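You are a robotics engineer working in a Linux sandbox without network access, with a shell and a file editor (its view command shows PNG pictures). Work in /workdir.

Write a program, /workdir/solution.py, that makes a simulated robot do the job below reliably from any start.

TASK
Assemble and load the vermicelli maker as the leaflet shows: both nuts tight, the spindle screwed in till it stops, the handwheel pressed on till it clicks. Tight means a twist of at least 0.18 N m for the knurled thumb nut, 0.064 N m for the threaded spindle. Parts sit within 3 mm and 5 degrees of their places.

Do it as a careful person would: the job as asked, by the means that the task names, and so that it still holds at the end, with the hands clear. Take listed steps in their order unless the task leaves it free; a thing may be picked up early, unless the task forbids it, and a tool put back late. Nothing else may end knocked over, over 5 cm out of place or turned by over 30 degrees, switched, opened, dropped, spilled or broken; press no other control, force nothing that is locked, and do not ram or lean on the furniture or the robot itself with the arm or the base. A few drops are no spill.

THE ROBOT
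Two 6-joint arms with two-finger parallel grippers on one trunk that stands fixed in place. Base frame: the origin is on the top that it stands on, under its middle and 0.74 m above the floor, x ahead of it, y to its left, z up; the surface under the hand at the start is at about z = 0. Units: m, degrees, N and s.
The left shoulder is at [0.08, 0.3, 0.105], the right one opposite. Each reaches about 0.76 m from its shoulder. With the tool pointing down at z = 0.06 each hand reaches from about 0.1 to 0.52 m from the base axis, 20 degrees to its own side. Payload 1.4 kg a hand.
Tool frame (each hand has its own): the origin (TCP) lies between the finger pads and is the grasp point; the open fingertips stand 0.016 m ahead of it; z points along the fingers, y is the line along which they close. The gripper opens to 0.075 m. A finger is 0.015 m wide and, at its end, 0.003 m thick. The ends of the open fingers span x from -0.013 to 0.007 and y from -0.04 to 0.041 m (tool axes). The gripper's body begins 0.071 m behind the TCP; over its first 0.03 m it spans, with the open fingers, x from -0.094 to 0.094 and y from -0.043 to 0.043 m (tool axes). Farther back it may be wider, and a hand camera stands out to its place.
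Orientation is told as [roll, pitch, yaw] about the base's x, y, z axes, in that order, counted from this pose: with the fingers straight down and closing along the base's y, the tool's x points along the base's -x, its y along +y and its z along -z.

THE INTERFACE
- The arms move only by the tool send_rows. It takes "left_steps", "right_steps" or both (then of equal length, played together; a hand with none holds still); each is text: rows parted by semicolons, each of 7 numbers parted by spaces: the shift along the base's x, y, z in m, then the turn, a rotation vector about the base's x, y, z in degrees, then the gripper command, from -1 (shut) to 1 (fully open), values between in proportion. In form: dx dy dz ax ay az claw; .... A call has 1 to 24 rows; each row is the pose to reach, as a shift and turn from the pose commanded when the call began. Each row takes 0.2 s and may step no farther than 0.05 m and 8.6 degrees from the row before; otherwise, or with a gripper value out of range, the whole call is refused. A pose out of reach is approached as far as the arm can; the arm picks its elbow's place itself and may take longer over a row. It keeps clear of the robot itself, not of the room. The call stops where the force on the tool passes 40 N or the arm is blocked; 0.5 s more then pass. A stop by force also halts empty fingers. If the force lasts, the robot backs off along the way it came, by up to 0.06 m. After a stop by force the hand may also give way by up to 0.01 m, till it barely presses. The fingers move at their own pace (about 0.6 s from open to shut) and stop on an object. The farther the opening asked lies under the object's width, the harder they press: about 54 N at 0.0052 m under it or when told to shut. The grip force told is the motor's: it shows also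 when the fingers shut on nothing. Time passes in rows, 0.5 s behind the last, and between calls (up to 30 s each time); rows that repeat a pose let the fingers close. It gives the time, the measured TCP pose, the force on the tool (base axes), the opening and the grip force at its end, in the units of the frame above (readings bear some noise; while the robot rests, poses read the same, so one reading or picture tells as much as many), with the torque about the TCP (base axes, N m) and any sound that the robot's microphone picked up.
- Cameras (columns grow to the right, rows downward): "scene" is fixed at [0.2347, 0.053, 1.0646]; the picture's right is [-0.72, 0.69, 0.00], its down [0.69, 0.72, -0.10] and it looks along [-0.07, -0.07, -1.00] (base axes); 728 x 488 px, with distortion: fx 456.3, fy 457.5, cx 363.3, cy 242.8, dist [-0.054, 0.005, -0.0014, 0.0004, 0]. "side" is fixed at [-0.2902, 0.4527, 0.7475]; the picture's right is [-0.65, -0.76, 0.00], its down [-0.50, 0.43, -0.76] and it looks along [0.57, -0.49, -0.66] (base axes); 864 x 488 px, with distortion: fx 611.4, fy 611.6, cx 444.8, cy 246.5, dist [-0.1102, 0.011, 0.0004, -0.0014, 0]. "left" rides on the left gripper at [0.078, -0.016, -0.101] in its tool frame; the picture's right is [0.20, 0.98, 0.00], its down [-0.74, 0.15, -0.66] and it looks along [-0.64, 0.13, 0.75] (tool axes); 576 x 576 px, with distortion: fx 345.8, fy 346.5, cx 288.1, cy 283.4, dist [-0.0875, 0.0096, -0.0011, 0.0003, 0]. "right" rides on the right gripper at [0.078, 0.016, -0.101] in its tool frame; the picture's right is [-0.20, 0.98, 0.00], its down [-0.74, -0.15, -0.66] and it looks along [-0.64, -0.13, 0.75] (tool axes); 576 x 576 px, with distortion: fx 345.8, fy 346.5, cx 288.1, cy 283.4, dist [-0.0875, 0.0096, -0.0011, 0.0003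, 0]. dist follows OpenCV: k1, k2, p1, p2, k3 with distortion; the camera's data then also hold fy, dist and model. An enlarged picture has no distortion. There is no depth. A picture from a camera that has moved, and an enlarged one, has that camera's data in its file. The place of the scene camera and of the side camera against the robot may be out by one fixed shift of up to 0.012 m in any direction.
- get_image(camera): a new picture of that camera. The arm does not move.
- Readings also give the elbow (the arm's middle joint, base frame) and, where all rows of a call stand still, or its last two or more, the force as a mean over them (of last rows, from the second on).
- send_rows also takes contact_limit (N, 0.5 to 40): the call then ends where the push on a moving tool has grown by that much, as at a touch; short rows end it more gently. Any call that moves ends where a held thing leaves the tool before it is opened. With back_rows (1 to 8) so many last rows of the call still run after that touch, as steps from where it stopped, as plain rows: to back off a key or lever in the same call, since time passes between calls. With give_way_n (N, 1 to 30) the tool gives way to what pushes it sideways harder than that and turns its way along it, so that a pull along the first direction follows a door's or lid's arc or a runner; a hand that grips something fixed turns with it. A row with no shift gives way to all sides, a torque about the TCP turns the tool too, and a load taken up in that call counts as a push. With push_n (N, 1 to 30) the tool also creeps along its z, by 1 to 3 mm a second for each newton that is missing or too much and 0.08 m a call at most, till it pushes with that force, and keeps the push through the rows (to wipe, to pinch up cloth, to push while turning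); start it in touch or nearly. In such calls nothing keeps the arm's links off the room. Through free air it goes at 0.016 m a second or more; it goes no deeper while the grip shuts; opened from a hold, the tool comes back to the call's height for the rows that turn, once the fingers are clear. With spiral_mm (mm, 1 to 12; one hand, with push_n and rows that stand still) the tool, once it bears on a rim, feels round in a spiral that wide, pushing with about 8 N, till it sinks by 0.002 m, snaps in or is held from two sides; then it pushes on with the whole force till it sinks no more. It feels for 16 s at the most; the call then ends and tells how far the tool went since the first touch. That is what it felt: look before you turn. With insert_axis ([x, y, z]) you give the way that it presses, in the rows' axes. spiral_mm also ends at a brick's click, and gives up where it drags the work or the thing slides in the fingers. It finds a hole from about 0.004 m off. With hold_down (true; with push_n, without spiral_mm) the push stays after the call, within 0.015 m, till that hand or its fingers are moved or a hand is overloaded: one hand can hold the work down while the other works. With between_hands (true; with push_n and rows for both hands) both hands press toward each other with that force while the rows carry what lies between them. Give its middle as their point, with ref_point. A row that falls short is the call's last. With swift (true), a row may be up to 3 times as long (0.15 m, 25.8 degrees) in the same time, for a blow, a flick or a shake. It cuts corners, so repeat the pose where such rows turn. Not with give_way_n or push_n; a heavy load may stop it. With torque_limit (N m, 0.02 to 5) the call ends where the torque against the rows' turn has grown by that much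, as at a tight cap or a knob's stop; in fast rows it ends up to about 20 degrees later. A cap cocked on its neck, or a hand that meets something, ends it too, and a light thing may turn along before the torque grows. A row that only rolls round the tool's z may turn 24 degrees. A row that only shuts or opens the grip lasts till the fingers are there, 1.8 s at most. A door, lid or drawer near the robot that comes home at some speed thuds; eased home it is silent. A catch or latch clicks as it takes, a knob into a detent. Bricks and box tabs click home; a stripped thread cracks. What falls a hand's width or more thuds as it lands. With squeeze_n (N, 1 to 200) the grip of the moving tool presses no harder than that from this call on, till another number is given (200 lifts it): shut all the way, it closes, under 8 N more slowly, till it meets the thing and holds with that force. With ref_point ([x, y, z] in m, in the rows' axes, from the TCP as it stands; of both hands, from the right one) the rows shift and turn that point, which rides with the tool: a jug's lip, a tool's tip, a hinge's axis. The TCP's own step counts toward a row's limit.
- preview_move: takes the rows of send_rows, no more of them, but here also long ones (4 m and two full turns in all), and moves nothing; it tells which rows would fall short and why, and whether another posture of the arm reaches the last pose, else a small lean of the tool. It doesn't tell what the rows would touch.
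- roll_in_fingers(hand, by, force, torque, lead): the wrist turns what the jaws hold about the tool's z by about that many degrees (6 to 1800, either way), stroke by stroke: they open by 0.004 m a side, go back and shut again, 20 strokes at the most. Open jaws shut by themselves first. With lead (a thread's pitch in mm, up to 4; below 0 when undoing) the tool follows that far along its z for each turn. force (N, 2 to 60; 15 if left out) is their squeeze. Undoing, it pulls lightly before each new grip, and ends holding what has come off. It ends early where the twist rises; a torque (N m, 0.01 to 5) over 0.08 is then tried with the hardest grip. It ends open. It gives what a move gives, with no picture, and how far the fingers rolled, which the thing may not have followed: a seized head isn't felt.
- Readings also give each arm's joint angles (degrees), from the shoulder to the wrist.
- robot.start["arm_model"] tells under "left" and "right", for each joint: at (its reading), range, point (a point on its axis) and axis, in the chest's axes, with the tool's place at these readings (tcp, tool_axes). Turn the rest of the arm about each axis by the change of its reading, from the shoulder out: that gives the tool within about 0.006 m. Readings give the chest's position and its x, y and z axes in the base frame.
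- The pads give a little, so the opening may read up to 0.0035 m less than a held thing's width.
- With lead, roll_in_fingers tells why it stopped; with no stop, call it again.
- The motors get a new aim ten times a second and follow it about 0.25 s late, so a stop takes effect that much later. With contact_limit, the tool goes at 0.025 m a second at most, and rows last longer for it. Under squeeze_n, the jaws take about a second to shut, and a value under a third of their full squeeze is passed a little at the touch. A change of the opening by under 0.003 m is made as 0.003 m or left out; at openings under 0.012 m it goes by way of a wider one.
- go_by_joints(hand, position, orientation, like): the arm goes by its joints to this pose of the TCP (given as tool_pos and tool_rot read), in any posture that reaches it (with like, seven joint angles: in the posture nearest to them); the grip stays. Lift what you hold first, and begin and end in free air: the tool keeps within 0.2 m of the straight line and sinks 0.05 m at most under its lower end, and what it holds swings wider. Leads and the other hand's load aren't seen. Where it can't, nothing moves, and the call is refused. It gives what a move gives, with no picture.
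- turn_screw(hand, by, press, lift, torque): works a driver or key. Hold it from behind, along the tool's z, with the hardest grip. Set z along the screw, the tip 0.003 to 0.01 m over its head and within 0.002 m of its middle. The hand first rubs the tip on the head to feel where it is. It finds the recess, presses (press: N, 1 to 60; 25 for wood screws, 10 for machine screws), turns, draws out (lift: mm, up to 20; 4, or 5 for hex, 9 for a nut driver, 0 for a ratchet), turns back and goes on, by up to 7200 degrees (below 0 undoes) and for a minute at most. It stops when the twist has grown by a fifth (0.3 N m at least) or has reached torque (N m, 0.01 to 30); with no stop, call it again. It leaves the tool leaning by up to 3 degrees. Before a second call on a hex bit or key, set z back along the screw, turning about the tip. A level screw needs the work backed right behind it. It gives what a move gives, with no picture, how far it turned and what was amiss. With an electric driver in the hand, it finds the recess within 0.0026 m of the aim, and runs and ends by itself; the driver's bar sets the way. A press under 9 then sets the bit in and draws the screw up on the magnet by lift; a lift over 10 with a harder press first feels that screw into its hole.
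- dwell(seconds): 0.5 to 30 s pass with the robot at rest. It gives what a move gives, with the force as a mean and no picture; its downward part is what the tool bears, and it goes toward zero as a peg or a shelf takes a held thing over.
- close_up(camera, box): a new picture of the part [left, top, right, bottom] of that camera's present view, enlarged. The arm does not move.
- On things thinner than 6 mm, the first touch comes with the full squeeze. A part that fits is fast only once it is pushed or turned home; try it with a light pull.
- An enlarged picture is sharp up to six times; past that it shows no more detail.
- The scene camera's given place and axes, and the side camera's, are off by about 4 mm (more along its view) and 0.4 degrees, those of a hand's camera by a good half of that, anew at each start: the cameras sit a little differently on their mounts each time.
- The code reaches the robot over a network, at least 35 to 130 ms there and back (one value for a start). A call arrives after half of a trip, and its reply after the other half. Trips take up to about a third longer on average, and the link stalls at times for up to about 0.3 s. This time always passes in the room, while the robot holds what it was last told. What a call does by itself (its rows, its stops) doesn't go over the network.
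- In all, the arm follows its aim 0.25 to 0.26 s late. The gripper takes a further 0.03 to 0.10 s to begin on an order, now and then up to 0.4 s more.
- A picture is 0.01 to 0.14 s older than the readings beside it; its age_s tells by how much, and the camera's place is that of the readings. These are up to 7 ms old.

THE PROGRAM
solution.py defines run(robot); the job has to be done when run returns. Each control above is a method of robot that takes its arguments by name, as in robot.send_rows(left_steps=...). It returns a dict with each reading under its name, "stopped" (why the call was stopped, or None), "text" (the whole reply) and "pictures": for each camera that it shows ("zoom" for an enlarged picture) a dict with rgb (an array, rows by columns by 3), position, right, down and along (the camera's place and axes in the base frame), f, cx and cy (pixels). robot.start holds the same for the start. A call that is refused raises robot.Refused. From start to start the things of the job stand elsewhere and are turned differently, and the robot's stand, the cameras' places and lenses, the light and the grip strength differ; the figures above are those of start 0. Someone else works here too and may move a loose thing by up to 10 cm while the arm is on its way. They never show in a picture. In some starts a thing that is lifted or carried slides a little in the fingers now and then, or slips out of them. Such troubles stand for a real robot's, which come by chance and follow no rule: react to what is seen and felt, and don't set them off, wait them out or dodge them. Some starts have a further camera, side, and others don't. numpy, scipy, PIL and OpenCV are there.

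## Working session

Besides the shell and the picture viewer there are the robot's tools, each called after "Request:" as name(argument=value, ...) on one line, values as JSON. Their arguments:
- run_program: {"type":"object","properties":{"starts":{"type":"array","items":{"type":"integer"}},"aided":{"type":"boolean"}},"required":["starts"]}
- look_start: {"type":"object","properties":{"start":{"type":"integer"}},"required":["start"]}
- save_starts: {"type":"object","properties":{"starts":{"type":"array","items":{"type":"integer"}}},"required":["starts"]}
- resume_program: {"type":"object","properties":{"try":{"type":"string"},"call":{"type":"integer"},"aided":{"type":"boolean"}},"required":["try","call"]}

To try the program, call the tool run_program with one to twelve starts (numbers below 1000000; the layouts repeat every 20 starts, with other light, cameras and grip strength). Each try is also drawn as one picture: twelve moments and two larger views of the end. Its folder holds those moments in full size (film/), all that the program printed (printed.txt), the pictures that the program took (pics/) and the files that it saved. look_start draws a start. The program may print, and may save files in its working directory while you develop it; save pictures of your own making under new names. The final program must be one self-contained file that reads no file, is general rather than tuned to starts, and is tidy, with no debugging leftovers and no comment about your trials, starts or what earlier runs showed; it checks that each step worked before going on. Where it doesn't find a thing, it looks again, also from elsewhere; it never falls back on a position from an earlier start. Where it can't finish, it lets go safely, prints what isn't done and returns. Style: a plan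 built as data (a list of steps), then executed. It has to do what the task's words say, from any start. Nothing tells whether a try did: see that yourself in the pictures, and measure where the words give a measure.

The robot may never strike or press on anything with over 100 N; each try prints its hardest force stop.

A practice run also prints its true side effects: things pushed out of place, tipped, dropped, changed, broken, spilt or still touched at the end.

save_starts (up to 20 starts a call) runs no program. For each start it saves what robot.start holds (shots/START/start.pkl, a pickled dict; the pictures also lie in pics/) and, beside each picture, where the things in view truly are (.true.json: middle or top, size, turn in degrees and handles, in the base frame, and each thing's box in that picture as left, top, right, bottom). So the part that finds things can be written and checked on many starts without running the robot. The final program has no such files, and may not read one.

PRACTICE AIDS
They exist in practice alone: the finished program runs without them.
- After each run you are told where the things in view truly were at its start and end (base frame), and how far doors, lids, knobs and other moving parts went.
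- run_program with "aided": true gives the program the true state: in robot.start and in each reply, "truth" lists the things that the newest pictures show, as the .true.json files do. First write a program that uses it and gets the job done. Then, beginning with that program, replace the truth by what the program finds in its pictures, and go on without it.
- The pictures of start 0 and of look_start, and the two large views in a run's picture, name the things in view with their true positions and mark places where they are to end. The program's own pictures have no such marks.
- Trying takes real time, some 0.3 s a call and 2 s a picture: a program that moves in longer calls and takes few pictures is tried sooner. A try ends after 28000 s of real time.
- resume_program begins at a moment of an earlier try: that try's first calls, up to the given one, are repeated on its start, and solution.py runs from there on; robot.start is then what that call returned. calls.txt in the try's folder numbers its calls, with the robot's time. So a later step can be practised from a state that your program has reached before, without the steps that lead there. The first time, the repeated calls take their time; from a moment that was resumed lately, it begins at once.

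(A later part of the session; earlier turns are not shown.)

```bash
cd /workdir/work; sed -n 290,405p p9_job.py; cat p6_arm.py
```

```text
        if self.over_stand:
            cell.other(self.arm).barred.append(cell.other(self.arm).aim)
        for arm in cell.arms:
            arm.back_off()
        self.survey.find_stand()

    # ------------------------------------------------ picking up and setting down

    @property
    def look(self):
        """The part's shape as it shows now: the fingers flatten a soft one."""
        if self.holding and self.grip.squeeze < 10:
            return Squashed(self.shape, self.arm.held[1, :3], np.clip(self.arm.gap / self.grip.width, 0.7, 1.0))
        return self.shape

    def gripped(self):
        return -0.25 * self.grip.width - 0.001 < self.arm.gap - self.grip.width < 0.004

    def see_part(self, search):
        """Fit the lying part in a new picture of the working hand."""
        cell, part = self.cell, self.part
        view = self.arm.eye.zoom(around(part.middle, part.radius + search + 0.005))
        blockers = cell.hands(self.arm.eye) + cell.things(without=[part], with_cloth=False)
        prior = stiffness((0.005, 0.005, 0.003), 5.0)
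        found = fit(self.shape, fit(self.shape, part.T, [view], prior, blockers, search).T, [view], prior, blockers, coarse=2)
        if found.score < 0.65 and search > 0.01:
            other = identify(part.kind, found.T, view, blockers, cell.supports())
            other = fit(self.shape, other.T, [view], prior, blockers, coarse=2)
            found = max(found, other, key=lambda f: f.score + 0.03 * (f is found))
        log('  see', part.kind, round(found.score, 2), found.count, dd(found.T, part.T), 'z', mm(found.T[2, 3]), 'tilt', round(tilt(found.T), 1)); keep('see' + part.kind, self.shape, found.T, [view], blockers) #dbg
        if found.score < 0.4:
            self.survey.disproved.append(cell.loose.pop(part.name))
            raise Trouble("it is not where it was")
        part.T, part.eye = found.T, self.arm.eye

    def see_load(self):
        """Fit the held part in the picture of its own hand. Gives whether it is there."""
        arm = self.arm
        T = arm.T @ arm.held
        view = arm.eye.zoom(around(apply(T, self.shape.middle), self.part.radius + 0.012))
        blockers = self.cell.hands(arm.eye, without=arm.load) + self.cell.things(with_cloth=False)
        prior = stiffness((0.003, 0.001, 0.003), (2.0, 8.0, 2.0), arm.T)
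        found = fit_in_depth(self.look, T, [view], prior, blockers, view.eye, (-0.005, 0, 0.005))
        if found.score < 0.55:
            slid = [turned(shifted(T, -drop * UP), by * arm.T[:3, 1], apply(arm.T, PAD)) for drop in (0, 0.005, 0.01) for by in (-15, 0, 15)]
            found = max([found] + [fit(self.look, guess, [view], prior, blockers) for guess in slid], key=lambda f: f.score + 0.05 * (f is found))
        log('  load', self.part.kind, round(found.score, 2), found.count, dd(inv(arm.T) @ found.T, arm.held), 'gap', mm(arm.gap)); keep('load' + self.part.kind, self.look, found.T, [view], blockers) #dbg
        if found.score > 0.35:
            arm.held = inv(arm.T) @ found.T
        return found.score > 0.35

    def approach(self, hold):
        """Bring the open hand over the part and look at it. Gives whether the hold still suits."""
        cell, arm = self.cell, hold.arm
        self.arm, self.grip, self.part.T = arm, hold.grip, hold.T
        cell.tuck(cell.other(arm))
        arm.grip(self.grip.opening(WIDE))
        over = (arm.reach(hold.T @ hold.tool @ pose([0, 0, -back])) for back in (0.1, 0.08, 0.06, 0.045))
        arm.travel(next(q for q in over if q is not None))
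        self.see_part(0.015)
        worth = self.planner.picking(arm, self.grip, self.part.T, hold.tool, cell.obstacles(arm, [self.part], with_arm=False))
        log('  worth', mm(hold.worth), mm(worth)) #dbg
        return worth > min(hold.worth - 0.003, 0.009)

    def close_on(self, hold):
        cell, arm, part = self.cell, self.arm, self.part
        arm.glide(part.T @ hold.tool @ pose([0, 0, -0.035]))
        self.see_part(0.004)
        tool = part.T @ hold.tool
        arm.settle(tool @ pose([0, 0, -0.025]), within=0.002)
        arm.ease(arm.line(tool, 14))
        arm.grip(0.0, squeeze_n=self.grip.squeeze)
        arm.follow([arm.aim] * 3)
        log('  gap', mm(arm.gap), arm.reading[arm.side + '_grasp_force'], dd(arm.T, tool)) #dbg
        if not self.gripped():
            arm.grip(self.grip.opening(WIDE))
            arm.glide(tool @ pose([0, 0, -0.04]))
            raise Trouble("the fingers missed it")
        arm.load, arm.held = cell.loose.pop(part.name), inv(hold.tool)
        in_holder = part.kind == "spindle" and tilt(part.T) < 20
        arm.follow(arm.line(shifted(tool, 0.045 * part.T[:3, 2] if in_holder else 0.035 * UP), 8))
        if not (self.gripped() and self.see_load()):
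            raise Trouble("it did not come along")

    def set_down(self):
        """Put the held part on a free spot, as nearly upright as the arm can."""
        arm = self.arm
        place = self.planner.laying(arm, self.grip, arm.held)
        if place is None:
            raise Trouble("no room to set it down")
        arm.travel(arm.reach(shifted(place @ inv(arm.held), 0.03 * UP)))
        arm.settle(shifted(place @ inv(arm.held), 0.015 * UP), within=0.002)
        arm.ease(arm.pressing(arm.line(place @ inv(arm.held), 12), 0.5))
        log('  set down', dd(arm.T @ arm.held, place), round(tilt(place))) #dbg
        arm.grip(self.grip.opening(WIDE))
        self.part.T, self.part.eye, arm.load = levelled(place, place[:3, 3]) if tilt(place) < 40 else place, None, None
        self.cell.add_loose(self.part)
        arm.glide(arm.T @ pose([0, 0, -0.04]))

    def locate(self):
        """Make sure that a part of this step's kind is known, and that the other parts still lie where they did."""
        cell, survey, kind = self.cell, self.survey, self.step.kind
        if survey.review() or kind in survey.missing():
            survey.look_over()
        if self.over_stand and kind in survey.missing():
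            self.search_stand()
        self.over_stand = False
        if not cell.lying(kind) and self.step.part not in cell.mounted:
            survey.search(kind)
            if not cell.lying(kind):
                raise Trouble("it can't be found")

    def fetch(self):
        """Take the part so that it can be put in, standing it up first where it lies badly."""
        cell, planner = self.cell, self.planner
        for _ in range(8):


# ---------------------------------------------------------------- cameras and arms

class Trouble(Exception):
    """Something did not work out; the step may be tried again."""


class Eye:
    """One camera: T is where it is believed to be, stand where it last saw the stand."""

    def __init__(self, robot, name):
        picture = robot.start["pictures"][name]
        self.robot, self.name, self.first = robot, name, View(picture)
        self.T, self.stand = self.first.T, None
        self.radial = np.zeros(2) if picture.get("dist") is None else np.array(picture["dist"][:2])

    def whole(self):
        return View(self.robot.get_image(camera=self.name)["pictures"][self.name], self.T)

    def pixels(self, points):
        """Where points are in the camera's plain picture."""
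        local = apply(inv(self.T), points)
        flat = np.clip(local[:, :2] / np.maximum(local[:, 2:], 0.02), -1.3, 1.3)
        r2 = np.sum(flat ** 2, axis=1, keepdims=True)
        return self.first.centre + self.first.f * flat * (1 + self.radial[0] * r2 + self.radial[1] * r2 ** 2)

    def enlarged(self, low, high):
        size = self.first.size
        low, high = np.clip(low, 0, size), np.clip(high, 0, size)
        span = size * max(((high - low) / size).max(), 1 / 6)
        low = np.clip((low + high - span) / 2, 0, size - span)
        box = [int(v) for v in (*low, *(low + span))]
        return View(self.robot.close_up(camera=self.name, box=box)["pictures"]["zoom"], self.T)

    def zoom(self, points):
        """An enlarged picture that covers the points, as far as the camera sees them."""
        pixels = self.pixels(points)
        return self.enlarged(pixels.min(axis=0), pixels.max(axis=0))

    def tiles(self, points):
        """Enlarged pictures of those ninths of the view that hold any of the points."""
        ninth = self.first.size / 3
        cells = {tuple(cell) for cell in (self.pixels(points) // ninth).astype(int) if 0 <= cell.min() and cell.max() < 3}
        return [self.enlarged((np.array(cell) - 0.1) * ninth, (np.array(cell) + 1.1) * ninth) for cell in sorted(cells)]


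def around(centre, reach):
    """Points on a ball."""
    ways = box_corners((-1, -1, -1), (1, 1, 1)) / np.sqrt(3)
    return centre + reach * np.vstack([ways, np.eye(3), -np.eye(3)])


class Arm:
    """One arm. Its methods take and give true poses; the path is laid out in joint readings."""

    STICTION = np.array([0.4, 0.5, -0.5, 0.7, 0.6, 0.5])
    ROOMY = 0.028

    def __init__(self, cell, side):
        self.cell, self.side, self.mirror = cell, side, 1 if side == "right" else -1
        self.chain = Chain(cell.robot.start, side)
        self.errors = Errors(self.chain)
        self.eye = Eye(cell.robot, side)
        self.load, self.held, self.opening = None, None, FULL_OPENING
        self.mount, self.barred = np.eye(4), []
        self.update(cell.robot.start)
        self.aim = self.q
        self.calibrate_mount()
        self.update(cell.robot.start)

    def update(self, reading):
        angles = Rotation.from_euler("xyz", reading[self.side + "_tool_rot"], degrees=True)
        self.read = pose(reading[self.side + "_tool_pos"], angles.as_matrix() @ TOOL_DOWN)
        self.q = self.chain.solve(self.read, np.array(reading[self.side + "_joint angles"])[Chain.JOINTS])[0]
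        self.T = self.errors.true(self.q)
        self.eye.T = self.T @ self.mount
        self.gap = float(reading[self.side + "_finger_gap"])
        self.reading = reading

    def calibrate_mount(self):
        """Find where the camera truly sits from its view of the open fingertips."""
        view = self.eye.first
        self.mount = view.T = inv(self.read) @ view.T
        found = fit(fingertip_edges(), np.eye(4), [view], stiffness(0.003, 0.2), search=0.006)
        if found.score > 0.5 and self.gap > FULL_OPENING - 0.001:
            self.mount = inv(found.T) @ self.mount

    # ------------------------------------------------ the space that it takes up

    def body(self, q=None, with_camera=True):
        """Hand and links as placed shapes."""
        q = self.q if q is None else q
        joints = self.chain.links(q)[1]
        links = [(Shape().tube(-30, 1000 * np.linalg.norm(b - a) + 30, 38), upright(a, b - a))
                 for a, b in zip(joints[1:4], joints[2:5])]
        return [(hand_shape(round(self.gap * 1000), self.mirror, with_camera), self.errors.true(q))] + links

    def distances(self, q, obstacles, gap=None, spacing=10, loaded=True):
        """How far the points of hand, forearm and load are from the obstacles; fingertips may come nearer."""
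        T, joints = self.errors.true(q), self.chain.links(q)[1]
        hand = hand_skin(round((self.gap if gap is None else gap) * 1000), self.mirror, spacing)
        links = np.vstack([np.linspace(joints[2], joints[3], 10), np.linspace(joints[3], joints[4], 4)])
        links = (links[:, None] + around(0, 0.04)).reshape(-1, 3)
        points, allowance = [apply(T, hand), links], [fingertip_allowance(hand), np.zeros(len(links))]
        if loaded and self.load:
            points.append(apply(T @ self.held, self.load.shape.edges(UP, 0.008)[0]))
            allowance.append(np.full(len(points[-1]), 0.003))
        spread = apply(T, hand_skin(75, self.mirror, spacing))
        own = np.minimum(from_segment(spread, joints[1], joints[2]) - 0.044,
                         from_segment(spread, joints[0] - 0.06 * UP, joints[0] + 0.02 * UP) - 0.058).clip(None, FAR)
        own -= FAR * any(np.abs(q - barred).max() < 5 for barred in self.barred)
        return np.concatenate([obstacles.distance(np.vstack(points)) + np.concatenate(allowance), own])

    def clearance(self, q, obstacles, **how):
        return float(self.distances(q, obstacles, **how).min())

    def reach(self, T, seed=None):
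        """Joint readings for a true pose, or None."""
        q, margin = self.errors.joints(T, seed)
        return q if margin > 3.0 else None

    def reach_all(self, poses):
        """Joint readings for each of some neighbouring poses, or None."""
        joints = []
        for T in poses:
            joints.append(self.reach(T, joints[0] if joints else None))
            if joints[-1] is None:
                return None
        return joints

    # ------------------------------------------------ paths

    def paced(self, corners, pace):
        """Rows along a joint path; pace is the share of the greatest step, for all or for each leg."""
        rows = []
        for a, b, share in zip(corners, corners[1:], np.broadcast_to(pace, len(corners) - 1)):
            poses = [self.chain.forward(q) for q in np.linspace(a, b, 7)]
            steps = np.array([difference(n, m) for m, n in zip(poses, poses[1:])])
            need = 6 * max(np.linalg.norm(steps[:, :3], axis=1).max() / 0.04, np.linalg.norm(steps[:, 3:], axis=1).max() / 7.5)
            rows += list(np.linspace(a, b, int(need / share) + 2)[1:])
        return rows

    def line(self, goal, count=None, start=None):
        """Joint readings along the straight way to a true pose."""
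        path = [self.aim if start is None else start]
        origin = self.errors.true(path[0])
        step = difference(goal, origin)
        count = count or int(max(np.linalg.norm(step[:3]) / 0.01, np.linalg.norm(step[3:]) / 4)) + 1
        for k in range(1, count + 1):
            q, margin = self.errors.joints(between(origin, goal, k / count), path[-1])
            if margin < 1.5:
                raise Trouble(f"the {self.side} hand can't reach that far")
            path.append(q)
        return path[1:]

    def way_out(self, q, obstacles):
        """Short steps from a tight spot into free room."""
        path = [q]
        ways = [unit([np.cos(t), np.sin(t), 0.3]) for t in np.arange(8) * np.pi / 4] + [UP]
        while len(path) < 20 and self.clearance(path[-1], obstacles) < self.ROOMY:
            T = self.errors.true(path[-1])
            outward = np.cross(unit(np.append((T[:3, 3] - self.chain.base)[:2], 0)), UP)
            options = [self.errors.joints(turned(shifted(T, 0.012 * way), lean * outward), path[-1])
                       for way in ways for lean in (0, 3)]
            options = [n for n, margin in options if margin > min(3.0, self.chain.margin(path[-1]))]
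            if not options:
                break
            path.append(min(options, key=lambda n: np.exp(-self.distances(n, obstacles) / 0.006).sum()))
        return path

    def route(self, goal, obstacles):
        """Rows that lead to the goal's joint readings, clear of the obstacles."""
        out, back = self.way_out(self.aim, obstacles), self.way_out(goal, obstacles)[::-1]
        need = min(0.02, self.clearance(out[-1], obstacles) - 0.002, self.clearance(back[0], obstacles) - 0.002)
        lift, random = np.array([0, -10, 0, 3, 0, 0]), np.random.default_rng(0)
        middle = (out[-1] + back[0]) / 2
        detours = [[]] + [via for k in (1, 2, 3) for via in ([middle + k * lift], [out[-1] + k * lift, back[0] + k * lift])]
        detours += [[end + 2 * lift + random.normal(0, 12, 6) for end in (out[-1], back[0])] for _ in range(150)]
        for via in detours:
            corners = [out[-1], *via, back[0]]
            if all(self.chain.margin(q) > 3 for q in via) and all(
                    self.clearance(q, obstacles) > need for q in self.paced(corners, 0.5)):
                pace = [0.45] * (len(out) - 1) + [0.55 if self.load else 0.8] * (len(via) + 1) + [0.45] * (len(back) - 1)
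                return self.paced(out + via + back, pace)
        raise Trouble(f"no free way for the {self.side} arm")

    # ------------------------------------------------ moving

    def play(self, path, openings, options):
        origin = self.chain.forward(self.aim)
        rows = [[*difference(self.chain.forward(q), origin), 2 * opening / FULL_OPENING - 1] for q, opening in zip(path, openings)]
        text = ";".join(" ".join(f"{value:.5f}" for value in row) for row in rows)
        try:
            reply = self.cell.note(self.cell.robot.send_rows(**{self.side + "_steps": text}, **options))
        except self.cell.robot.Refused as refusal:
            raise Trouble(f"the robot refused a move: {refusal}")
        self.aim, self.opening = path[-1], openings[-1]
        if reply["stopped"] or "out of reach" in reply["text"]:
            row = re.search(r"row (\d+)", reply["text"])
            if "left the tool" in reply["text"]:
                self.load = None
            elif row:
                self.barred.append(path[min(int(row[1]), len(path)) - 1])
            self.aim = self.q
            raise Trouble(f"the {self.side} arm was stopped: {reply['stopped'] or 'out of reach'}")

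    def follow(self, path, openings=None, **options):
        """Play rows of joint readings."""
        if not options.get("swift"):
            path = self.paced([self.aim, *path], 1.08)
        openings = [self.opening] * len(path) if openings is None else openings
        for first in range(0, len(path), 24):
            self.play(path[first:first + 24], openings[first:first + 24], options)

    def travel(self, goal):
        if np.abs(goal - self.aim).max() > 0.5:
            self.follow(self.route(goal, self.cell.obstacles(self)))

    def glide(self, goal):
        self.follow(self.line(goal))

    def trembling(self, path, first, last):
        """The path with a small to and fro in every joint, which keeps the joints from sticking."""
        sizes = np.linspace(first, last, len(path))
        return [q + self.STICTION * size * (-1) ** k for k, (q, size) in enumerate(zip(path, sizes))] + [path[-1]]

    def ease(self, path, size=1.4):
        """Follow a short path slowly and come to rest at its end."""
        self.follow(self.trembling(path, size, size)[:-1] + self.trembling([path[-1]] * 7, size, 0.6)[len(path) % 2:])

    def pressing(self, path, force):
        """The path with aims that make the held part's foot, or the fingertips, press down with a force."""
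        foot = self.held[:3, 3] if self.load else PAD
        return [self.chain.bearing(q, apply(self.chain.forward(q), foot), -f * UP)
                for q, f in zip(path, np.broadcast_to(force, len(path)))]

    def settle(self, goal, within=0.001):
        """Come to rest on a true pose in free air."""
        for _ in range(3):
            way = self.line(goal)
            self.follow(way + self.trembling([way[-1]] * 16, 1.9, 0.6))
            self.aim = self.aim + 0.7 * (self.q - self.aim)
            if np.linalg.norm(self.T[:3, 3] - goal[:3, 3]) < within:
                break

    def back_off(self):
        """Relax and leave a tight spot."""
        self.follow(self.paced([self.aim] + self.way_out(self.q, self.cell.obstacles(self)), 0.3))

    def grip(self, opening, **options):
        self.follow([self.aim] * 2, openings=[opening] * 2, **options)
```

```bash
cd /workdir/work; cat p7_cell.py p5_chain.py p3_parts.py
```

```text
# ---------------------------------------------------------------- the workplace

class Thing:
    def __init__(self, name, shape, T):
        self.name, self.shape, self.T = name, shape, T
        self.kind, self.score, self.eye = name.split()[-1], 0.0, None

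    @property
    def middle(self):
        return apply(self.T, self.shape.middle)

    @property
    def radius(self):
        return float(np.max(self.shape.high - self.shape.low) / 2 * 1.2)


class Cell:
    """The robot and what is known of the things round it. Mounted parts are placed in the stand's frame."""

    def __init__(self, robot):
        self.robot, self.clicks, self.last_arm = robot, 0, None
        self.arms = [Arm(self, "left"), Arm(self, "right")]
        self.scene = Eye(robot, "scene")
        self.stand, self.mounted, self.loose, self.fixed = None, {}, {}, {}
        self.fixed["table"] = Thing("table", Shape().block((-900, -900, -100), (1200, 900, 0), edges=False), np.eye(4))
        self.fixed["mast"] = Thing("mast", Shape().tube(0, 600, 50), np.eye(4))
        for arm in self.arms:
            plate = Shape().block((-38, -102, 0), (38, 102, 10), edges=False)
            self.fixed[arm.side + " plate"] = Thing("plate", plate, pose([*arm.chain.base[:2], 0]))

    def note(self, reading):
        self.clicks += "click" in reading["text"]
        for arm in self.arms:
            arm.update(reading)
        return reading

    def other(self, arm):
        return self.arms[arm is self.arms[0]]

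    def assembly(self, without=()):
        parts = [(part.shape, part.T) for part in self.mounted.values() if part not in without]
        return Group([(SHAPES["stand"], np.eye(4))] + parts)

    def lying(self, kind):
        return [part for part in self.loose.values() if part.kind == kind]

    def things(self, without=(), with_cloth=True):
        placed = [(t.shape, t.T) for t in (*self.fixed.values(), *self.loose.values())
                  if t not in without and (with_cloth or t.kind not in ("cloth", "table", "wall"))]
        return placed + ([] if self.stand is None else [(self.assembly(without), self.stand)])

    def obstacles(self, arm, without=(), with_arm=True):
        other = self.other(arm)
        load = [(other.load.shape, other.T @ other.held)] if other.load else []
        return Group(self.things(without) + (other.body() + load if with_arm else []))

    def hands(self, eye, without=None):
        """What of the robot and its loads can hide things from a camera."""
        loads = [(arm.load.shape, arm.T @ arm.held) for arm in self.arms if arm.load and arm.load is not without]
        return loads + [piece for arm in self.arms for piece in arm.body(with_camera=arm.eye is not eye)]

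    def supports(self):
        """What parts may lie on."""
        level = [(t.shape, t.T) for t in self.fixed.values() if t.kind in ("table", "board", "rack", "plate")]
        return Group(level + [(SHAPES["stand"], self.stand)])

    def add_loose(self, part):
        part.name = next(name for k in itertools.count() if (name := f"{k} {part.kind}") not in self.loose)
        self.loose[part.name] = part

    def free_spots(self, arm):
        """Level places with room round them, within an arm's easy reach; the best first."""
        everything, supports, spots = self.obstacles(arm, with_arm=False), self.supports(), []
        disk = np.array([r * rot([0, 0, yaw])[:, 0] for yaw in range(0, 360, 30) for r in (0.02, 0.04)])
        for x, y in itertools.product(np.arange(0.18, 0.5, 0.02), np.arange(-0.2, 0.21, 0.02)):
            at = np.array([x, arm.chain.base[1] + y, 0.03])
            floors = at[2] - supports.distance(at + disk)
            if np.ptp(floors) < 0.001 and everything.distance(at + disk).min() > 0.018:
                room = np.mean(everything.distance(at + 2.5 * disk) > 0.018)
                spots.append((room - 2 * abs(np.linalg.norm((at - arm.chain.base)[:2]) - 0.3), np.append(at[:2], floors[0])))
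        best = []
        for _, spot in sorted(spots, key=lambda s: -s[0]):
            if all(np.linalg.norm(spot - other) > 0.07 for other in best):
                best.append(spot)
        return best[:4]

    def tuck(self, arm):
        arm.travel(np.array([0.0, -60, 110, 80, 90, 0]))

    def park(self, arm):
        arm.travel(arm.reach(pose([0.2, arm.chain.base[1], 0.25], leaning(0, 32))))

    # ------------------------------------------------ looking

    def viewpoints(self, arm, target, distances, elevations, swings=range(-75, 76, 15)):
        """Reachable joint readings from which the arm's camera has the target in clear view."""
        home = heading(arm.chain.base - target)
        glances = [(12, 0), (24, 0), (20, 22), (20, -22), (34, 0)]
        for distance, elevation, side, (below, past) in itertools.product(distances, elevations, swings, glances):
            camera = target + distance * (rot([0, 0, home + side]) @ rot([0, -elevation, 0]))[:, 0]
            R = leaning(home + side + past + 180, 90 - elevation - below)
            q = arm.reach(pose(camera - R @ arm.mount[:3, 3], R))
            if q is not None:
                yield q, camera

    def see_stand(self, eye, views, search=0.0, loose=(0.004, 0.5, 2.0)):
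        """Fit the assembly in a camera's pictures, from where it was seen last."""
        shift, lean, turn = loose
        prior = stiffness(shift, (lean, lean, turn))
        blockers = self.hands(eye) + [(t.shape, t.T) for t in self.loose.values()]
        guess = self.stand if eye.stand is None else eye.stand
        found = fit(self.assembly(), guess, views, prior, blockers, search)
        if search:
            found = fit(self.assembly(), found.T, views, prior, blockers, coarse=2)
        return found

    def stand_corners(self):
        height = max([0.165] + [corners_of(p.shape, p.T)[:, 2].max() for p in self.mounted.values()])
        return apply(self.stand, np.vstack([box_corners((-0.07, -0.095, 0), (0.07, 0.095, 0.01)),
                                            box_corners((-0.02, -0.08, 0.1), (0.02, 0.08, height + 0.01))]))

    def calibrate(self, arm):
        """Learn the arm's errors from its camera's views of the stand."""
        sightings, target = [], apply(self.stand, [0, 0, 0.07])
        for distance, elevation, side in ((0.33, 40, 0), (0.28, 50, -45), (0.24, 55, 0), (0.28, 50, 45), (0.3, 25, 45),
                                          (0.24, 35, 10), (0.3, 25, -40)):
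            obstacles = self.obstacles(arm)
            options = self.viewpoints(arm, target, [distance], [elevation, elevation - 8], [side, 0.7 * side, 0.4 * side])
            q = next((q for q, _ in options if arm.clearance(q, obstacles) > 0.03), None)
            if q is None:
                continue
            arm.travel(q)
            arm.eye.stand = None
            rough = len(sightings) < 2
            view = arm.eye.whole() if rough else arm.eye.zoom(self.stand_corners())
            found = self.see_stand(arm.eye, [view], 0.045 if rough else 0.012, (0.02, 4.0, 4.0))
            if found.score > 0.5:
                sightings.append((arm.q, self.stand @ inv(found.T) @ arm.T))
                arm.errors = arm.errors.fitted(sightings)
                arm.update(arm.reading)
        arm.eye.stand = None
        if len(sightings) < 3:
            raise Trouble(f"the {arm.side} camera did not see the stand")


# ---------------------------------------------------------------- arm kinematics

class Chain:
    """The six joints of one arm (degrees), from the model that the robot tells at the start."""

    JOINTS = [0, 1, 3, 4, 5, 6]
    STIFFNESS = np.array([80.0, 80.0, 80.0, 10.0, 10.0, 10.0])

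    def __init__(self, start, side):
        model = start["arm_model"][side]
        chest = pose(start["chest position"], np.array(start["chest axes"], float).T)
        self.rest = np.array(model["at"], float)[self.JOINTS]
        self.low, self.high = np.array(model["range"], float)[self.JOINTS].T
        self.points = apply(chest, np.array(model["point"])[self.JOINTS])
        self.axes = np.array([chest[:3, :3] @ unit(model["axis"][j]) for j in self.JOINTS])
        self.tool = chest @ pose(model["tcp"], Rotation.from_matrix(np.array(model["tool_axes"]).T).as_matrix())
        self.base = self.points[0]

    def links(self, q):
        """The tool's pose, and each joint's point and axis."""
        R, t, points, axes = np.eye(3), np.zeros(3), [], []
        for point, axis, turn in zip(self.points, self.axes, q - self.rest):
            points.append(R @ point + t)
            axes.append(R @ axis)
            R = R @ rot(axis * turn)
            t = points[-1] - R @ point
        return pose(t, R) @ self.tool, np.array(points), np.array(axes)

    def forward(self, q):
        return self.links(q)[0]

    def jacobian(self, q):
        """The tool's pose, and its shift (m) and turn (degrees) per degree of each joint."""
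        T, points, axes = self.links(q)
        return T, np.r_[np.radians(np.cross(axes, T[:3, 3] - points)).T, axes.T]

    def bearing(self, q, point, force, torque=(0, 0, 0)):
        """The aim that makes the soft joints, held at q, exert a force at a point and a torque."""
        _, points, axes = self.links(q)
        return q + np.degrees(np.sum((np.cross(point - points, force) + torque) * axes, axis=1) / self.STIFFNESS)

    def solve(self, T, seed=None):
        """Joint angles for a tool pose, and whether they reach it."""
        if seed is None:
            wrist = apply(T, [-0.044, 0, -0.17]) - self.base
            seed = np.array([np.degrees(np.arctan2(wrist[1], wrist[0])) * np.sign(self.axes[0][2]), 10, 90, 60, 90, 0])
        q = np.array(seed, float)
        scale = np.array([300.0] * 3 + [1.0] * 3)
        for _ in range(25):
            now, J = self.jacobian(q)
            miss = scale * difference(T, now)
            if np.abs(miss).max() < 0.003:
                return q, True
            J = scale[:, None] * J
            step = np.linalg.solve(J.T @ J + 1e-3 * np.eye(6), J.T @ miss)
            q += step * min(1.0, 30 / np.abs(step).max())
        return q, False

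    def margin(self, q):
        """How far (degrees) the joints stay from their ends and the elbow from being stretched or folded."""
        return float(min((q - self.low).min(), (self.high - q).min(), q[2] - 25, 155 - q[2]))

    def loads(self, q):
        """Roughly the torque (N m) that the arm's weight puts on each joint."""
        T, points, axes = self.links(q)
        centres = np.array([points[1], (points[1] + points[2]) / 2, (points[2] + points[3]) / 2, points[3], points[4],
                            apply(T, [-0.04, 0, -0.11])])
        weights = 9.8 * np.array([0.0, 1.3, 1.0, 0.45, 0.4, 0.8])
        levers = np.array([weights[j:] @ (centres[j:] - points[j]) for j in range(6)])
        return np.sum(np.cross(levers, -UP) * axes, axis=1)


class Errors:
    """How the true tool differs from the read one: joint offsets, flex, play, the tool's seat and the arm's foot."""

    SPREAD = np.r_[[2.5] * 6, 0.01, 0.15, 0.3, 0.6, 0.6, 0.01, 0.01, 0.01, 0.01, 0.3, 0.3, 0.01,
                   [1.5] * 3, [0.4] * 3, 8.0, 8.0, 2.0, 0.5, 0.5, 0.5]

    def __init__(self, chain, values=None):
        self.chain = chain
        self.values = np.zeros(30) if values is None else values
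        self.offset, self.flex, self.play, seat, foot = self.values.reshape(5, 6)
        self.seat = pose(seat[:3] / 1000, rot(seat[3:]))
        self.foot = turned(pose(foot[:3] / 1000), foot[3:], chain.base)

    def bend(self, loads):
        return self.offset + self.flex * loads + self.play * np.tanh(loads / 0.15)

    def true(self, q, loads=None):
        bend = self.bend(self.chain.loads(q) if loads is None else loads)
        return self.foot @ self.chain.forward(q + bend) @ self.seat

    def joints(self, T, seed=None):
        """The joint readings at which the tool truly has this pose, and their distance from the joints' ends."""
        bent, found = self.chain.solve(inv(self.foot) @ T @ inv(self.seat), seed)
        if not found:
            return bent, -90.0
        q = bent - self.bend(self.chain.loads(bent - self.offset))
        return q, self.chain.margin(q)

    def fitted(self, sightings):
        """The errors that best explain pairs of joint readings and true tool poses."""
        loads = [self.chain.loads(q) for q, _ in sightings]
        scale = np.array([1400.0] * 3 + [5.0] * 3)

        def misses(values):
            errors = Errors(self.chain, values)
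            return np.concatenate([scale * difference(T, errors.true(q, load)) for (q, T), load in zip(sightings, loads)]
                                  + [values / self.SPREAD])

        return Errors(self.chain, least_squares(misses, self.values, loss="soft_l1", max_nfev=20).x)


# ---------------------------------------------------------------- the gripper

FINGER = ([(5, 16, 3), (-7, 16, 3), (8, -14, 9), (-31, -14, 9)],
          [(8, -14, 9), (-31, -14, 9), (11, -54, 25), (11, -64, 25), (-57, -36, 19), (-57, -64, 25)],
          [(-57, -36, 19), (-57, -64, 25), (-75, -46, 23), (-94, -51, 25), (-94, -64, 25)])
PAD = np.array([-0.0015, 0.0, 0.009])
FULL_OPENING = 0.075


def hand_pieces(gap, mirror):
    """Fingers (x, z and thickness at each corner), body, wrist and camera as convex pieces (mm, tool frame)."""
    fingers = [[(x, side * (gap / 2 + k * thick), z) for x, z, thick in piece for k in (0, 1)]
               for side in (-1, 1) for piece in FINGER]
    motor = [(-44 + 31 * np.cos(t), 31 * np.sin(t), z) for t in np.arange(8) * np.pi / 4 for z in (-84, -200)]
    stalk = [(x, mirror * y + dy, z + dz) for x, y, z in ((-16, 4, -114), (80, 16, -110)) for dy in (-5, 5) for dz in (-5, 5)]
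    return fingers + [box_corners((-92, -43, -84), (6, 43, -62)), box_corners((-92, -16, -106), (-70, 16, -84)), motor,
                      stalk, box_corners((72, mirror * 18 - 14, -126), (100, mirror * 18 + 14, -96))]


@functools.lru_cache(None)
def hand_shape(gap, mirror, with_camera):
    shape = Shape()
    for piece in hand_pieces(gap, mirror)[:None if with_camera else -2]:
        shape.hull(piece)
    return shape


@functools.lru_cache(None)
def hand_skin(gap, mirror, spacing):
    return skin(hand_pieces(gap, mirror), spacing)


def fingertip_allowance(points):
    """How much nearer to things than the rest of the hand its points may come."""
    return 0.006 * np.clip(1 + points[:, 2] / 0.025, 0, 1)


def fingertip_edges():
    """The outline of the open fingers as their own camera sees it."""
    shape = Shape()
    for side in (-1, 1):
        inner = [(7.0, 37.5, 16.3), (-5.6, 37.5, 16.0), (-29.7, 37.9, -14)]
        outer = [(7.0, 39.7, 16.3), (7.0, 45.0, -12), (9.0, 51.7, -33)]
        for a, b in [inner[:2], inner[1:], outer[:2], outer[1:]]:
            shape.line(np.multiply(a, (1, side, 1)), np.multiply(b, (1, side, 1)))
    return shape


# ---------------------------------------------------------------- the things of the job (mm, origin under the middle)

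POST = 58
HOLDER = (-5, -75)


def stand_shape():
    shape = Shape().block((-59.4, -84.4, 0), (59.4, 84.4, 12.5)).tube(40, 50, 35.9, 20.8).tube(50, 56, 35.9, 29)
    for z, r in ((56, 35.9), (56, 29), (50, 29), (50, 20.8), (40, 20.8), (40, 35.9)):
        shape.ring(z, r)
    for side in (-1, 1):
        at = (0, side * POST)
        shape.tube(12, 141, 7, at=at).limb(50, 141, 7, at).ring(141, 7, at)
        shape.tube(141, 162, 4, at=at).limb(141, 162, 4, at).ring(163, 3, at)
        shape.block((-13, min(side * 33, side * 72), 40), (13, max(side * 33, side * 72), 50), edges=False)
    return shape


def board_shape():
    return Shape().block((-129.7, -112.2, 0), (129.7, 112.2, 8))


def rack_shape():
    """The board with the spindle's holder and the crossbar's rests."""
    shape = board_shape().round(8, 38, 17.8, 6.6, HOLDER)
    return shape.block((65, 28.5, 8), (115, 35.5, 16)).block((65, -35.5, 8), (115, -28.5, 16))


def leaflet_shape():
    sheet = [(0, -212, 0), (0, 212, 0), (153, 212, 265), (153, -212, 265)]
    shape = Shape().hull(sheet + [(193, -212, 0), (193, 212, 0)])
    for k in range(4):
        shape.line(sheet[k - 1], sheet[k])
    return shape


SHAPES = {
    "stand": stand_shape(),
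    "board": board_shape(),
    "rack": rack_shape(),
    "leaflet": leaflet_shape(),
    "die": Shape().tube(0, 18, 28.5, 25.5).tube(0, 4, 28.2).limb(2, 18, 28.5)
                  .ring(18, 28.5).ring(18, 25.5).ring(4, 25.5).ring(0, 27.5),
    "barrel": Shape().round(0, 68, 25, 22.3).ring(0, 22.3),
    "dough": Shape().tube(3, 55, 21).tube(0, 58, 18).limb(3, 55, 21).ring(58, 18).ring(0, 18).ring(55, 21).ring(3, 21),
    "piston": Shape().round(1.5, 9, 21.4).tube(0, 9, 19.9).ring(0, 19.9).round(9, 23, 7.5),
    "crossbar": Shape().block((-14, -75, 0), (14, 75, 10)).round(10, 16, 12.5, 6.5)
                       .ring(10, 4.8, (0, POST)).ring(10, 4.8, (0, -POST)),
    "nut": Shape().round(5, 16, 13.8, 4.2).round(0, 5, 9).ring(0, 4.2),
    "spindle": Shape().round(0, 10, 4.7).round(10, 64, 5.8).round(64, 80.3, 12.7).round(80.3, 91, 4.9)
                      .tube(91, 94, 3.3).ring(94, 3.3),
    "handwheel": Shape().hoop(5, 37, 4.75).tube(0, 26, 11.1).limb(10, 26, 11.1).ring(26, 10.9),
}


@dataclass
class Grip:
    """A way to hold a part: how high over its foot the pads sit, how wide it is there and the usual leans (m, degrees, N)."""
    pads: float
    width: float
    leans: tuple = ()
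    squeeze: float = 200.0
    sideways: tuple = (0.0,)
    spins: tuple = tuple(range(-180, 180, 15))

    def tool(self, spin, lean, sideways=0.0):
        """The tool's pose in the part's frame."""
        R = leaning(spin, lean)
        return pose(self.pads * UP + R[:, 1] * sideways - R @ PAD, R)

    def opening(self, more):
        return min(max(self.width + more, 0.014), FULL_OPENING)


GRIPS = {
    "die": [Grip(0.0155, 0.003, (0, 5, 10), sideways=(-0.027, 0.027)), Grip(0.009, 0.057)],
    "barrel": [Grip(0.052, 0.050, (10, 15, 20, 25)), Grip(0.038, 0.050)],
    "dough": [Grip(0.046, 0.042, (10, 20, 30, 40), squeeze=4.0), Grip(0.033, 0.042, squeeze=4.0)],
    "piston": [Grip(0.0195, 0.015, (10, 15, 20, 25, 30)), Grip(0.005, 0.043)],
    "crossbar": [Grip(0.011, 0.028, (15, 20, 25, 30, 35), spins=(-90, 90))],
    "nut": [Grip(0.0125, 0.028, (10, 15, 20, 25, 30)), Grip(0.0105, 0.028)],
    "spindle": [Grip(0.0738, 0.026, (25, 30, 35, 40))],
    "handwheel": [Grip(0.020, 0.022, (30, 35, 40, 45, 50))],
}
REVERSIBLE = {"barrel", "dough"}
```

```bash
cd /workdir/runs; for s in 40 42; do echo == $s; grep -nE "TROUBLE|STEP|press|tightened|robot:|click" 024_start$s/log.txt | cut -c1-220; done | head -190
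```

```text
== 40
20:[57 84s] STEP lay die
64:[109 181s] STEP lay barrel
76:[117 188s]   robot: right hand out of reach, approached as far as the arm can: row 11 (row 11: the arm can't take that pose from this posture; short by 0.005 m and 1.0 degrees)
78:[117 188s] TROUBLE the right arm was stopped: out of reach
121:[178 277s] STEP lay dough
135:[199 321s]   robot: right hand out of reach, approached as far as the arm can: row 6 (row 6: joint 4 at its end (1 is at the shoulder); short by 0.013 m and 6.0 degrees)
137:[199 321s] TROUBLE the right arm was stopped: out of reach
164:[240 376s] STEP lay piston
203:[289 472s] STEP lay crossbar
239:[329 545s] STEP lay right nut
270:[366 617s] STEP screw right nut
300:[409 745s]   tightened 0.32 -0.02
310:[429 796s]   tightened 0.368 0.33
311:[430 798s] STEP lay left nut
350:[474 894s] STEP screw left nut
380:[517 1021s]   tightened 0.32 -0.01
390:[537 1073s]   tightened 0.368 0.525
391:[538 1074s] STEP lay spindle
427:[580 1155s] STEP screw spindle
467:[634 1314s]   tightened 0.20400000000000001 0.2
468:[635 1316s] STEP press handwheel
474:[637 1321s]   robot: left hand out of reach, approached as far as the arm can: row 15 (row 15: the arm can't take that pose from this posture; short by 0.009 m and 3.0 degrees)
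475:press the handwheel: the left arm was stopped: out of reach
476:[637 1321s] TROUBLE the left arm was stopped: out of reach
477:[642 1328s]   robot: right hand out of reach, approached as far as the arm can: row 9 (row 9: joint 4 at its end (1 is at the shoulder); short by 0.02 m and 6.0 degrees)
478:press the handwheel: the right arm was stopped: out of reach
479:[642 1328s] TROUBLE the right arm was stopped: out of reach
508:[690 1425s]   press 3.0 220.8 [0.9, 0.6, 1.9] [0.02, -0.04, -0.02] 27.0 [ 0.3  0.5  0.1 -0.9  0.8  0. ]
509:[691 1427s]   press 8.0 217.6 [-0.1, 0.8, 5.0] [0.09, -0.14, 0.01] 23.3 [-0.8  0.1  0.1 -0.6  0.8  0. ]
510:[692 1430s]   press 13.0 213.8 [0.5, 1.4, 11.6] [-0.09, 0.06, 0.07] 19.6 [-2.6  0.6  0.2 -0.9  1.3  0. ]
511:[693 1433s]   press 18.0 211.8 [-0.1, 2.4, 16.1] [-0.06, 0.05, 0.02] 15.9 [-3.7 -0.3  0.1 -0.2  1.3  0. ]
512:[694 1435s]   robot: heard: snap
513:[694 1435s]   press 23.0 208.6 [0.8, 1.3, 20.8] [-0.02, -0.08, -0.01] 11.8 [-5.5  0.6  0.2 -0.5  1.9  0. ]
514:[695 1438s]   press 28.0 207.8 [0.6, 1.4, 28.9] [0.06, -0.01, 0.02] 8.0 [-7.   0.8  0.2 -0.1  2.2  0. ]
515:[696 1440s]   press 33.0 206.9 [0.3, 1.7, 32.3] [0.07, -0.08, 0.04] 3.8 [-9.   1.   0.2  0.1  2.5  0. ]
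516:[697 1442s]   robot: right hand out of reach, approached as far as the arm can: row 5 (row 5: joint 4 at its end (1 is at the shoulder); short by 0.005 m and 2.0 degrees) | stops so far: 1 | stopped in row 5 (right h
517:press the handwheel: the right arm was stopped: stopped in row 5 (right hand): the arm was blocked; the commanded pose is now the measured one
518:[697 1442s] TROUBLE the right arm was stopped: stopped in row 5 (right hand): the arm was blocked; the commanded pose is now the measured one
520:[699 1446s]   robot: stops so far: 1
521:[700 1448s]   robot: stops so far: 1
522:[701 1450s]   robot: stops so far: 1
523:[702 1454s]   robot: left hand out of reach, approached as far as the arm can: row 12 (row 12: the arm can't take that pose from this posture; short by 0.028 m and 5.0 degrees) | stops so far: 1
524:press the handwheel: the left arm was stopped: out of reach
525:[702 1454s] TROUBLE the left arm was stopped: out of reach
527:[704 1458s]   robot: stops so far: 1
528:[705 1459s]   robot: stops so far: 1
529:[706 1461s]   robot: stops so far: 1
530:[707 1464s]   robot: stops so far: 1
531:[708 1468s]   robot: right hand out of reach, approached as far as the arm can: row 13 (row 13: joint 4 at its end (1 is at the shoulder); short by 0.007 m and 2.0 degrees) | stops so far: 1
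532:press the handwheel: the right arm was stopped: out of reach
533:[708 1468s] TROUBLE the right arm was stopped: out of reach
535:press the handwheel: the right hand can't reach that far
536:[709 1468s] TROUBLE the right hand can't reach that far
538:press the handwheel: the right hand can't reach that far
539:[710 1468s] TROUBLE the right hand can't reach that far
541:press the handwheel: the right hand can't reach that far
542:[711 1468s] TROUBLE the right hand can't reach that far
543:stopped: 8 attempts failed. Not done: press the handwheel
544:[712 1473s]   robot: stops so far: 2, the hardest at 48 N | stopped in row 17 (right hand): the force on the tool passed its limit at 48 N (the readings are from after the stop); the commanded pose is now the measure
== 42
22:[60 79s] STEP lay die
61:[108 158s] STEP lay barrel
101:[161 259s] STEP lay dough
129:[172 283s]   robot: left hand out of reach, approached as far as the arm can: row 6 (row 6: the arm can't take that pose from this posture; short by 0.02 m and 6.0 degrees)
131:[172 283s] TROUBLE the left arm was stopped: out of reach
194:[243 417s] STEP lay piston
229:[284 494s] STEP lay crossbar
269:[330 584s] STEP lay right nut
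304:[372 665s] STEP screw right nut
334:[415 795s]   tightened 0.32 0.05
344:[435 847s]   tightened 0.368 0.13
352:[453 886s]   tightened 0.42319999999999997 0.04
360:[471 926s]   tightened 0.48667999999999995 0.17
368:[489 966s]   tightened 0.5 0.1
376:[507 1006s]   tightened 0.5 0.015
384:[525 1045s]   tightened 0.5 0.035
392:[543 1085s]   tightened 0.5 0.045
400:[561 1126s]   tightened 0.5 0.03
408:[579 1165s]   tightened 0.5 0.045
416:[597 1205s]   tightened 0.5 -0.0
424:[615 1246s]   tightened 0.5 0.025
432:[633 1285s]   tightened 0.5 0.05
440:[651 1325s]   tightened 0.5 0.03
448:[669 1365s]   tightened 0.5 0.005
456:[687 1405s]   tightened 0.5 0.04
464:[705 1445s]   tightened 0.5 0.09
472:[723 1485s]   tightened 0.5 0.115
480:[741 1525s]   tightened 0.5 0.14
488:[759 1564s]   tightened 0.5 0.195
496:[777 1605s]   tightened 0.5 0.2
504:[795 1644s]   tightened 0.5 0.175
512:[813 1684s]   tightened 0.5 0.16
520:[831 1724s]   tightened 0.5 0.255
521:[832 1726s] STEP lay left nut
572:[887 1836s] STEP screw left nut
602:[930 1963s]   tightened 0.32 0.04
612:[950 2013s]   tightened 0.368 0.045
620:[968 2053s]   tightened 0.42319999999999997 -0.04
628:[986 2092s]   tightened 0.48667999999999995 -0.0
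636:[1004 2132s]   tightened 0.5 -0.0
644:[1022 2172s]   tightened 0.5 0.015
652:[1040 2212s]   tightened 0.5 0.02
660:[1058 2252s]   tightened 0.5 0.03
668:[1076 2291s]   tightened 0.5 0.095
676:[1094 2331s]   tightened 0.5 0.125
684:[1112 2371s]   tightened 0.5 0.12
692:[1130 2411s]   tightened 0.5 0.17
700:[1148 2451s]   tightened 0.5 0.23
701:[1149 2453s] STEP lay spindle
734:[1188 2529s] STEP screw spindle
773:[1241 2684s]   tightened 0.20400000000000001 0.155
774:[1242 2685s] STEP press handwheel
801:[1272 2750s]   press 3.0 218.8 [0.1, -0.9, 0.3] [0.08, -0.04, 0.03] 26.0 [-0.2 -0.4  0.1 -0.4  0.9 -0. ]
802:[1273 2753s]   press 8.0 217.3 [1.3, 0.0, 8.2] [-0.01, -0.12, 0.01] 23.5 [-1.3 -0.6  0.1 -0.3  0.6 -0. ]
803:[1274 2756s]   press 13.0 215.5 [0.0, -1.2, 12.1] [0.02, -0.03, 0.01] 20.1 [-3.4 -0.5  0.1 -0.5  0.7 -0. ]
804:[1275 2758s]   press 18.0 211.6 [0.8, 0.0, 14.9] [0.03, -0.13, 0.0] 16.8 [-2.4 -1.   0.2 -0.4  1.1 -0. ]
805:[1276 2761s]   robot: heard: snap
806:[1276 2761s]   press 23.0 207.9 [-1.0, 0.0, 21.8] [0.12, -0.18, 0.01] 14.0 [-3.5 -0.9  0.2 -0.3  1.4 -0. ]
807:[1277 2764s]   press 28.0 206.5 [0.5, 0.5, 29.2] [0.14, -0.14, 0.06] 11.1 [-4.5 -0.8  0.1 -0.1  1.1 -0. ]
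808:[1278 2766s]   press 33.0 205.9 [-0.3, 0.5, 33.0] [0.18, -0.2, -0.03] 7.7 [-4.8 -1.4  0.1  0.   1.2 -0. ]
809:[1279 2768s]   robot: stops so far: 1, the hardest at 40 N | stopped in row 8 (right hand): the force on the tool passed its limit at 40 N (the readings are from after the stop); the commanded pose is now the measure
810:press the handwheel: the right arm was stopped: stopped in row 8 (right hand): the force on the tool passed its limit at 40 N (the readings are from after the stop); the commanded pose is now the measured one
811:[1279 2768s] TROUBLE the right arm was stopped: stopped in row 8 (right hand): the force on the tool passed its limit at 40 N (the readings are from after the stop); the commanded pose is now the measured one
813:[1281 2773s]   robot: stops so far: 1, the hardest at 40 N
814:[1282 2774s]   robot: stops so far: 1, the hardest at 40 N
815:[1283 2776s]   robot: stops so far: 1, the hardest at 40 N
816:[1284 2779s]   robot: stops so far: 1, the hardest at 40 N
817:[1285 2783s]   robot: stops so far: 1, the hardest at 40 N
819:[1295 2790s]   robot: stops so far: 1, the hardest at 40 N
820:[1296 2793s]   robot: stops so far: 1, the hardest at 40 N
821:[1297 2797s]   robot: stops so far: 1, the hardest at 40 N
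824:press the handwheel: the stand is not where it was
825:[1299 2797s] TROUBLE the stand is not where it was
827:[1301 2803s]   robot: stops so far: 1, the hardest at 40 N
828:[1302 2805s]   robot: stops so far: 1, the hardest at 40 N
829:[1303 2806s]   robot: right hand out of reach, approached as far as the arm can: row 6 (row 6: joint 4 at its end (1 is at the shoulder); short by 0.005 m and 1.0 degrees) | stops so far: 1, the hardest at 40 N
830:press the handwheel: the right arm was stopped: out of reach
831:[1303 2806s] TROUBLE the right arm was stopped: out of reach
833:[1305 2809s]   robot: stops so far: 1, the hardest at 40 N
834:[1306 2810s]   robot: stops so far: 1, the hardest at 40 N
835:[1307 2811s]   robot: stops so far: 1, the hardest at 40 N
836:[1308 2815s]   robot: left hand out of reach, approached as far as the arm can: row 12 (row 12: joint 4 at its end (1 is at the shoulder); short by 0.008 m and 2.0 degrees) | stops so far: 1, the hardest at 40 N
837:press the handwheel: the left arm was stopped: out of reach
838:[1308 2815s] TROUBLE the left arm was stopped: out of reach
839:[1309 2816s]   robot: stops so far: 1, the hardest at 40 N
840:[1310 2818s]   robot: stops so far: 1, the hardest at 40 N
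841:[1311 2819s]   robot: stops so far: 1, the hardest at 40 N
842:[1312 2820s]   robot: stops so far: 1, the hardest at 40 N
843:[1313 2823s]   robot: stops so far: 1, the hardest at 40 N
847:[1334 2832s]   robot: stops so far: 1, the hardest at 40 N
848:[1335 2836s]   robot: stops so far: 1, the hardest at 40 N
849:[1336 2840s]   robot: stops so far: 1, the hardest at 40 N
850:[1337 2843s]   robot: stops so far: 1, the hardest at 40 N
854:press the handwheel: the stand is not where it was
855:[1340 2843s] TROUBLE the stand is not where it was
856:[1341 2845s]   robot: stops so far: 1, the hardest at 40 N
857:[1342 2846s]   robot: stops so far: 1, the hardest at 40 N
858:[1343 2847s]   robot: stops so far: 1, the hardest at 40 N
859:[1344 2851s]   robot: left hand out of reach, approached as far as the arm can: row 14 (row 14: the arm can't take that pose from this posture; short by 0.019 m and 5.0 degrees) | stops so far: 1, the hardest at 40 N
860:press the handwheel: the left arm was stopped: out of reach
861:[1344 2851s] TROUBLE the left arm was stopped: out of reach
862:[1345 2852s]   robot: stops so far: 1, the hardest at 40 N
863:[1346 2853s]   robot: stops so far: 1, the hardest at 40 N
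864:[1347 2854s]   robot: stops so far: 1, the hardest at 40 N
865:[1348 2859s]   robot: stops so far: 1, the hardest at 40 N
866:[1349 2862s]   robot: stops so far: 1, the hardest at 40 N
871:[1371 2872s]   robot: stops so far: 1, the hardest at 40 N
872:[1372 2876s]   robot: stops so far: 1, the hardest at 40 N
873:[1373 2881s]   robot: stops so far: 1, the hardest at 40 N
874:[1374 2884s]   robot: stops so far: 1, the hardest at 40 N
878:press the handwheel: the stand is not where it was
879:[1377 2884s] TROUBLE the stand is not where it was
880:[1378 2886s]   robot: stops so far: 1, the hardest at 40 N
881:[1379 2887s]   robot: stops so far: 1, the hardest at 40 N
882:[1380 2888s]   robot: stops so far: 1, the hardest at 40 N
883:[1381 2893s]   robot: stops so far: 1, the hardest at 40 N
884:[1382 2896s]   robot: stops so far: 1, the hardest at 40 N
889:[1404 2907s]   robot: stops so far: 1, the hardest at 40 N
890:[1405 2910s]   robot: stops so far: 1, the hardest at 40 N
891:[1406 2914s]   robot: stops so far: 1, the hardest at 40 N
892:[1407 2917s]   robot: stops so far: 1, the hardest at 40 N
896:press the handwheel: the stand is not where it was
897:[1410 2917s] TROUBLE the stand is not where it was
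898:stopped: 8 attempts failed. Not done: press the handwheel
899:[1411 2921s]   robot: stops so far: 1, the hardest at 40 N
900:[1412 2924s]   robot: stops so far: 1, the hardest at 40 N
```

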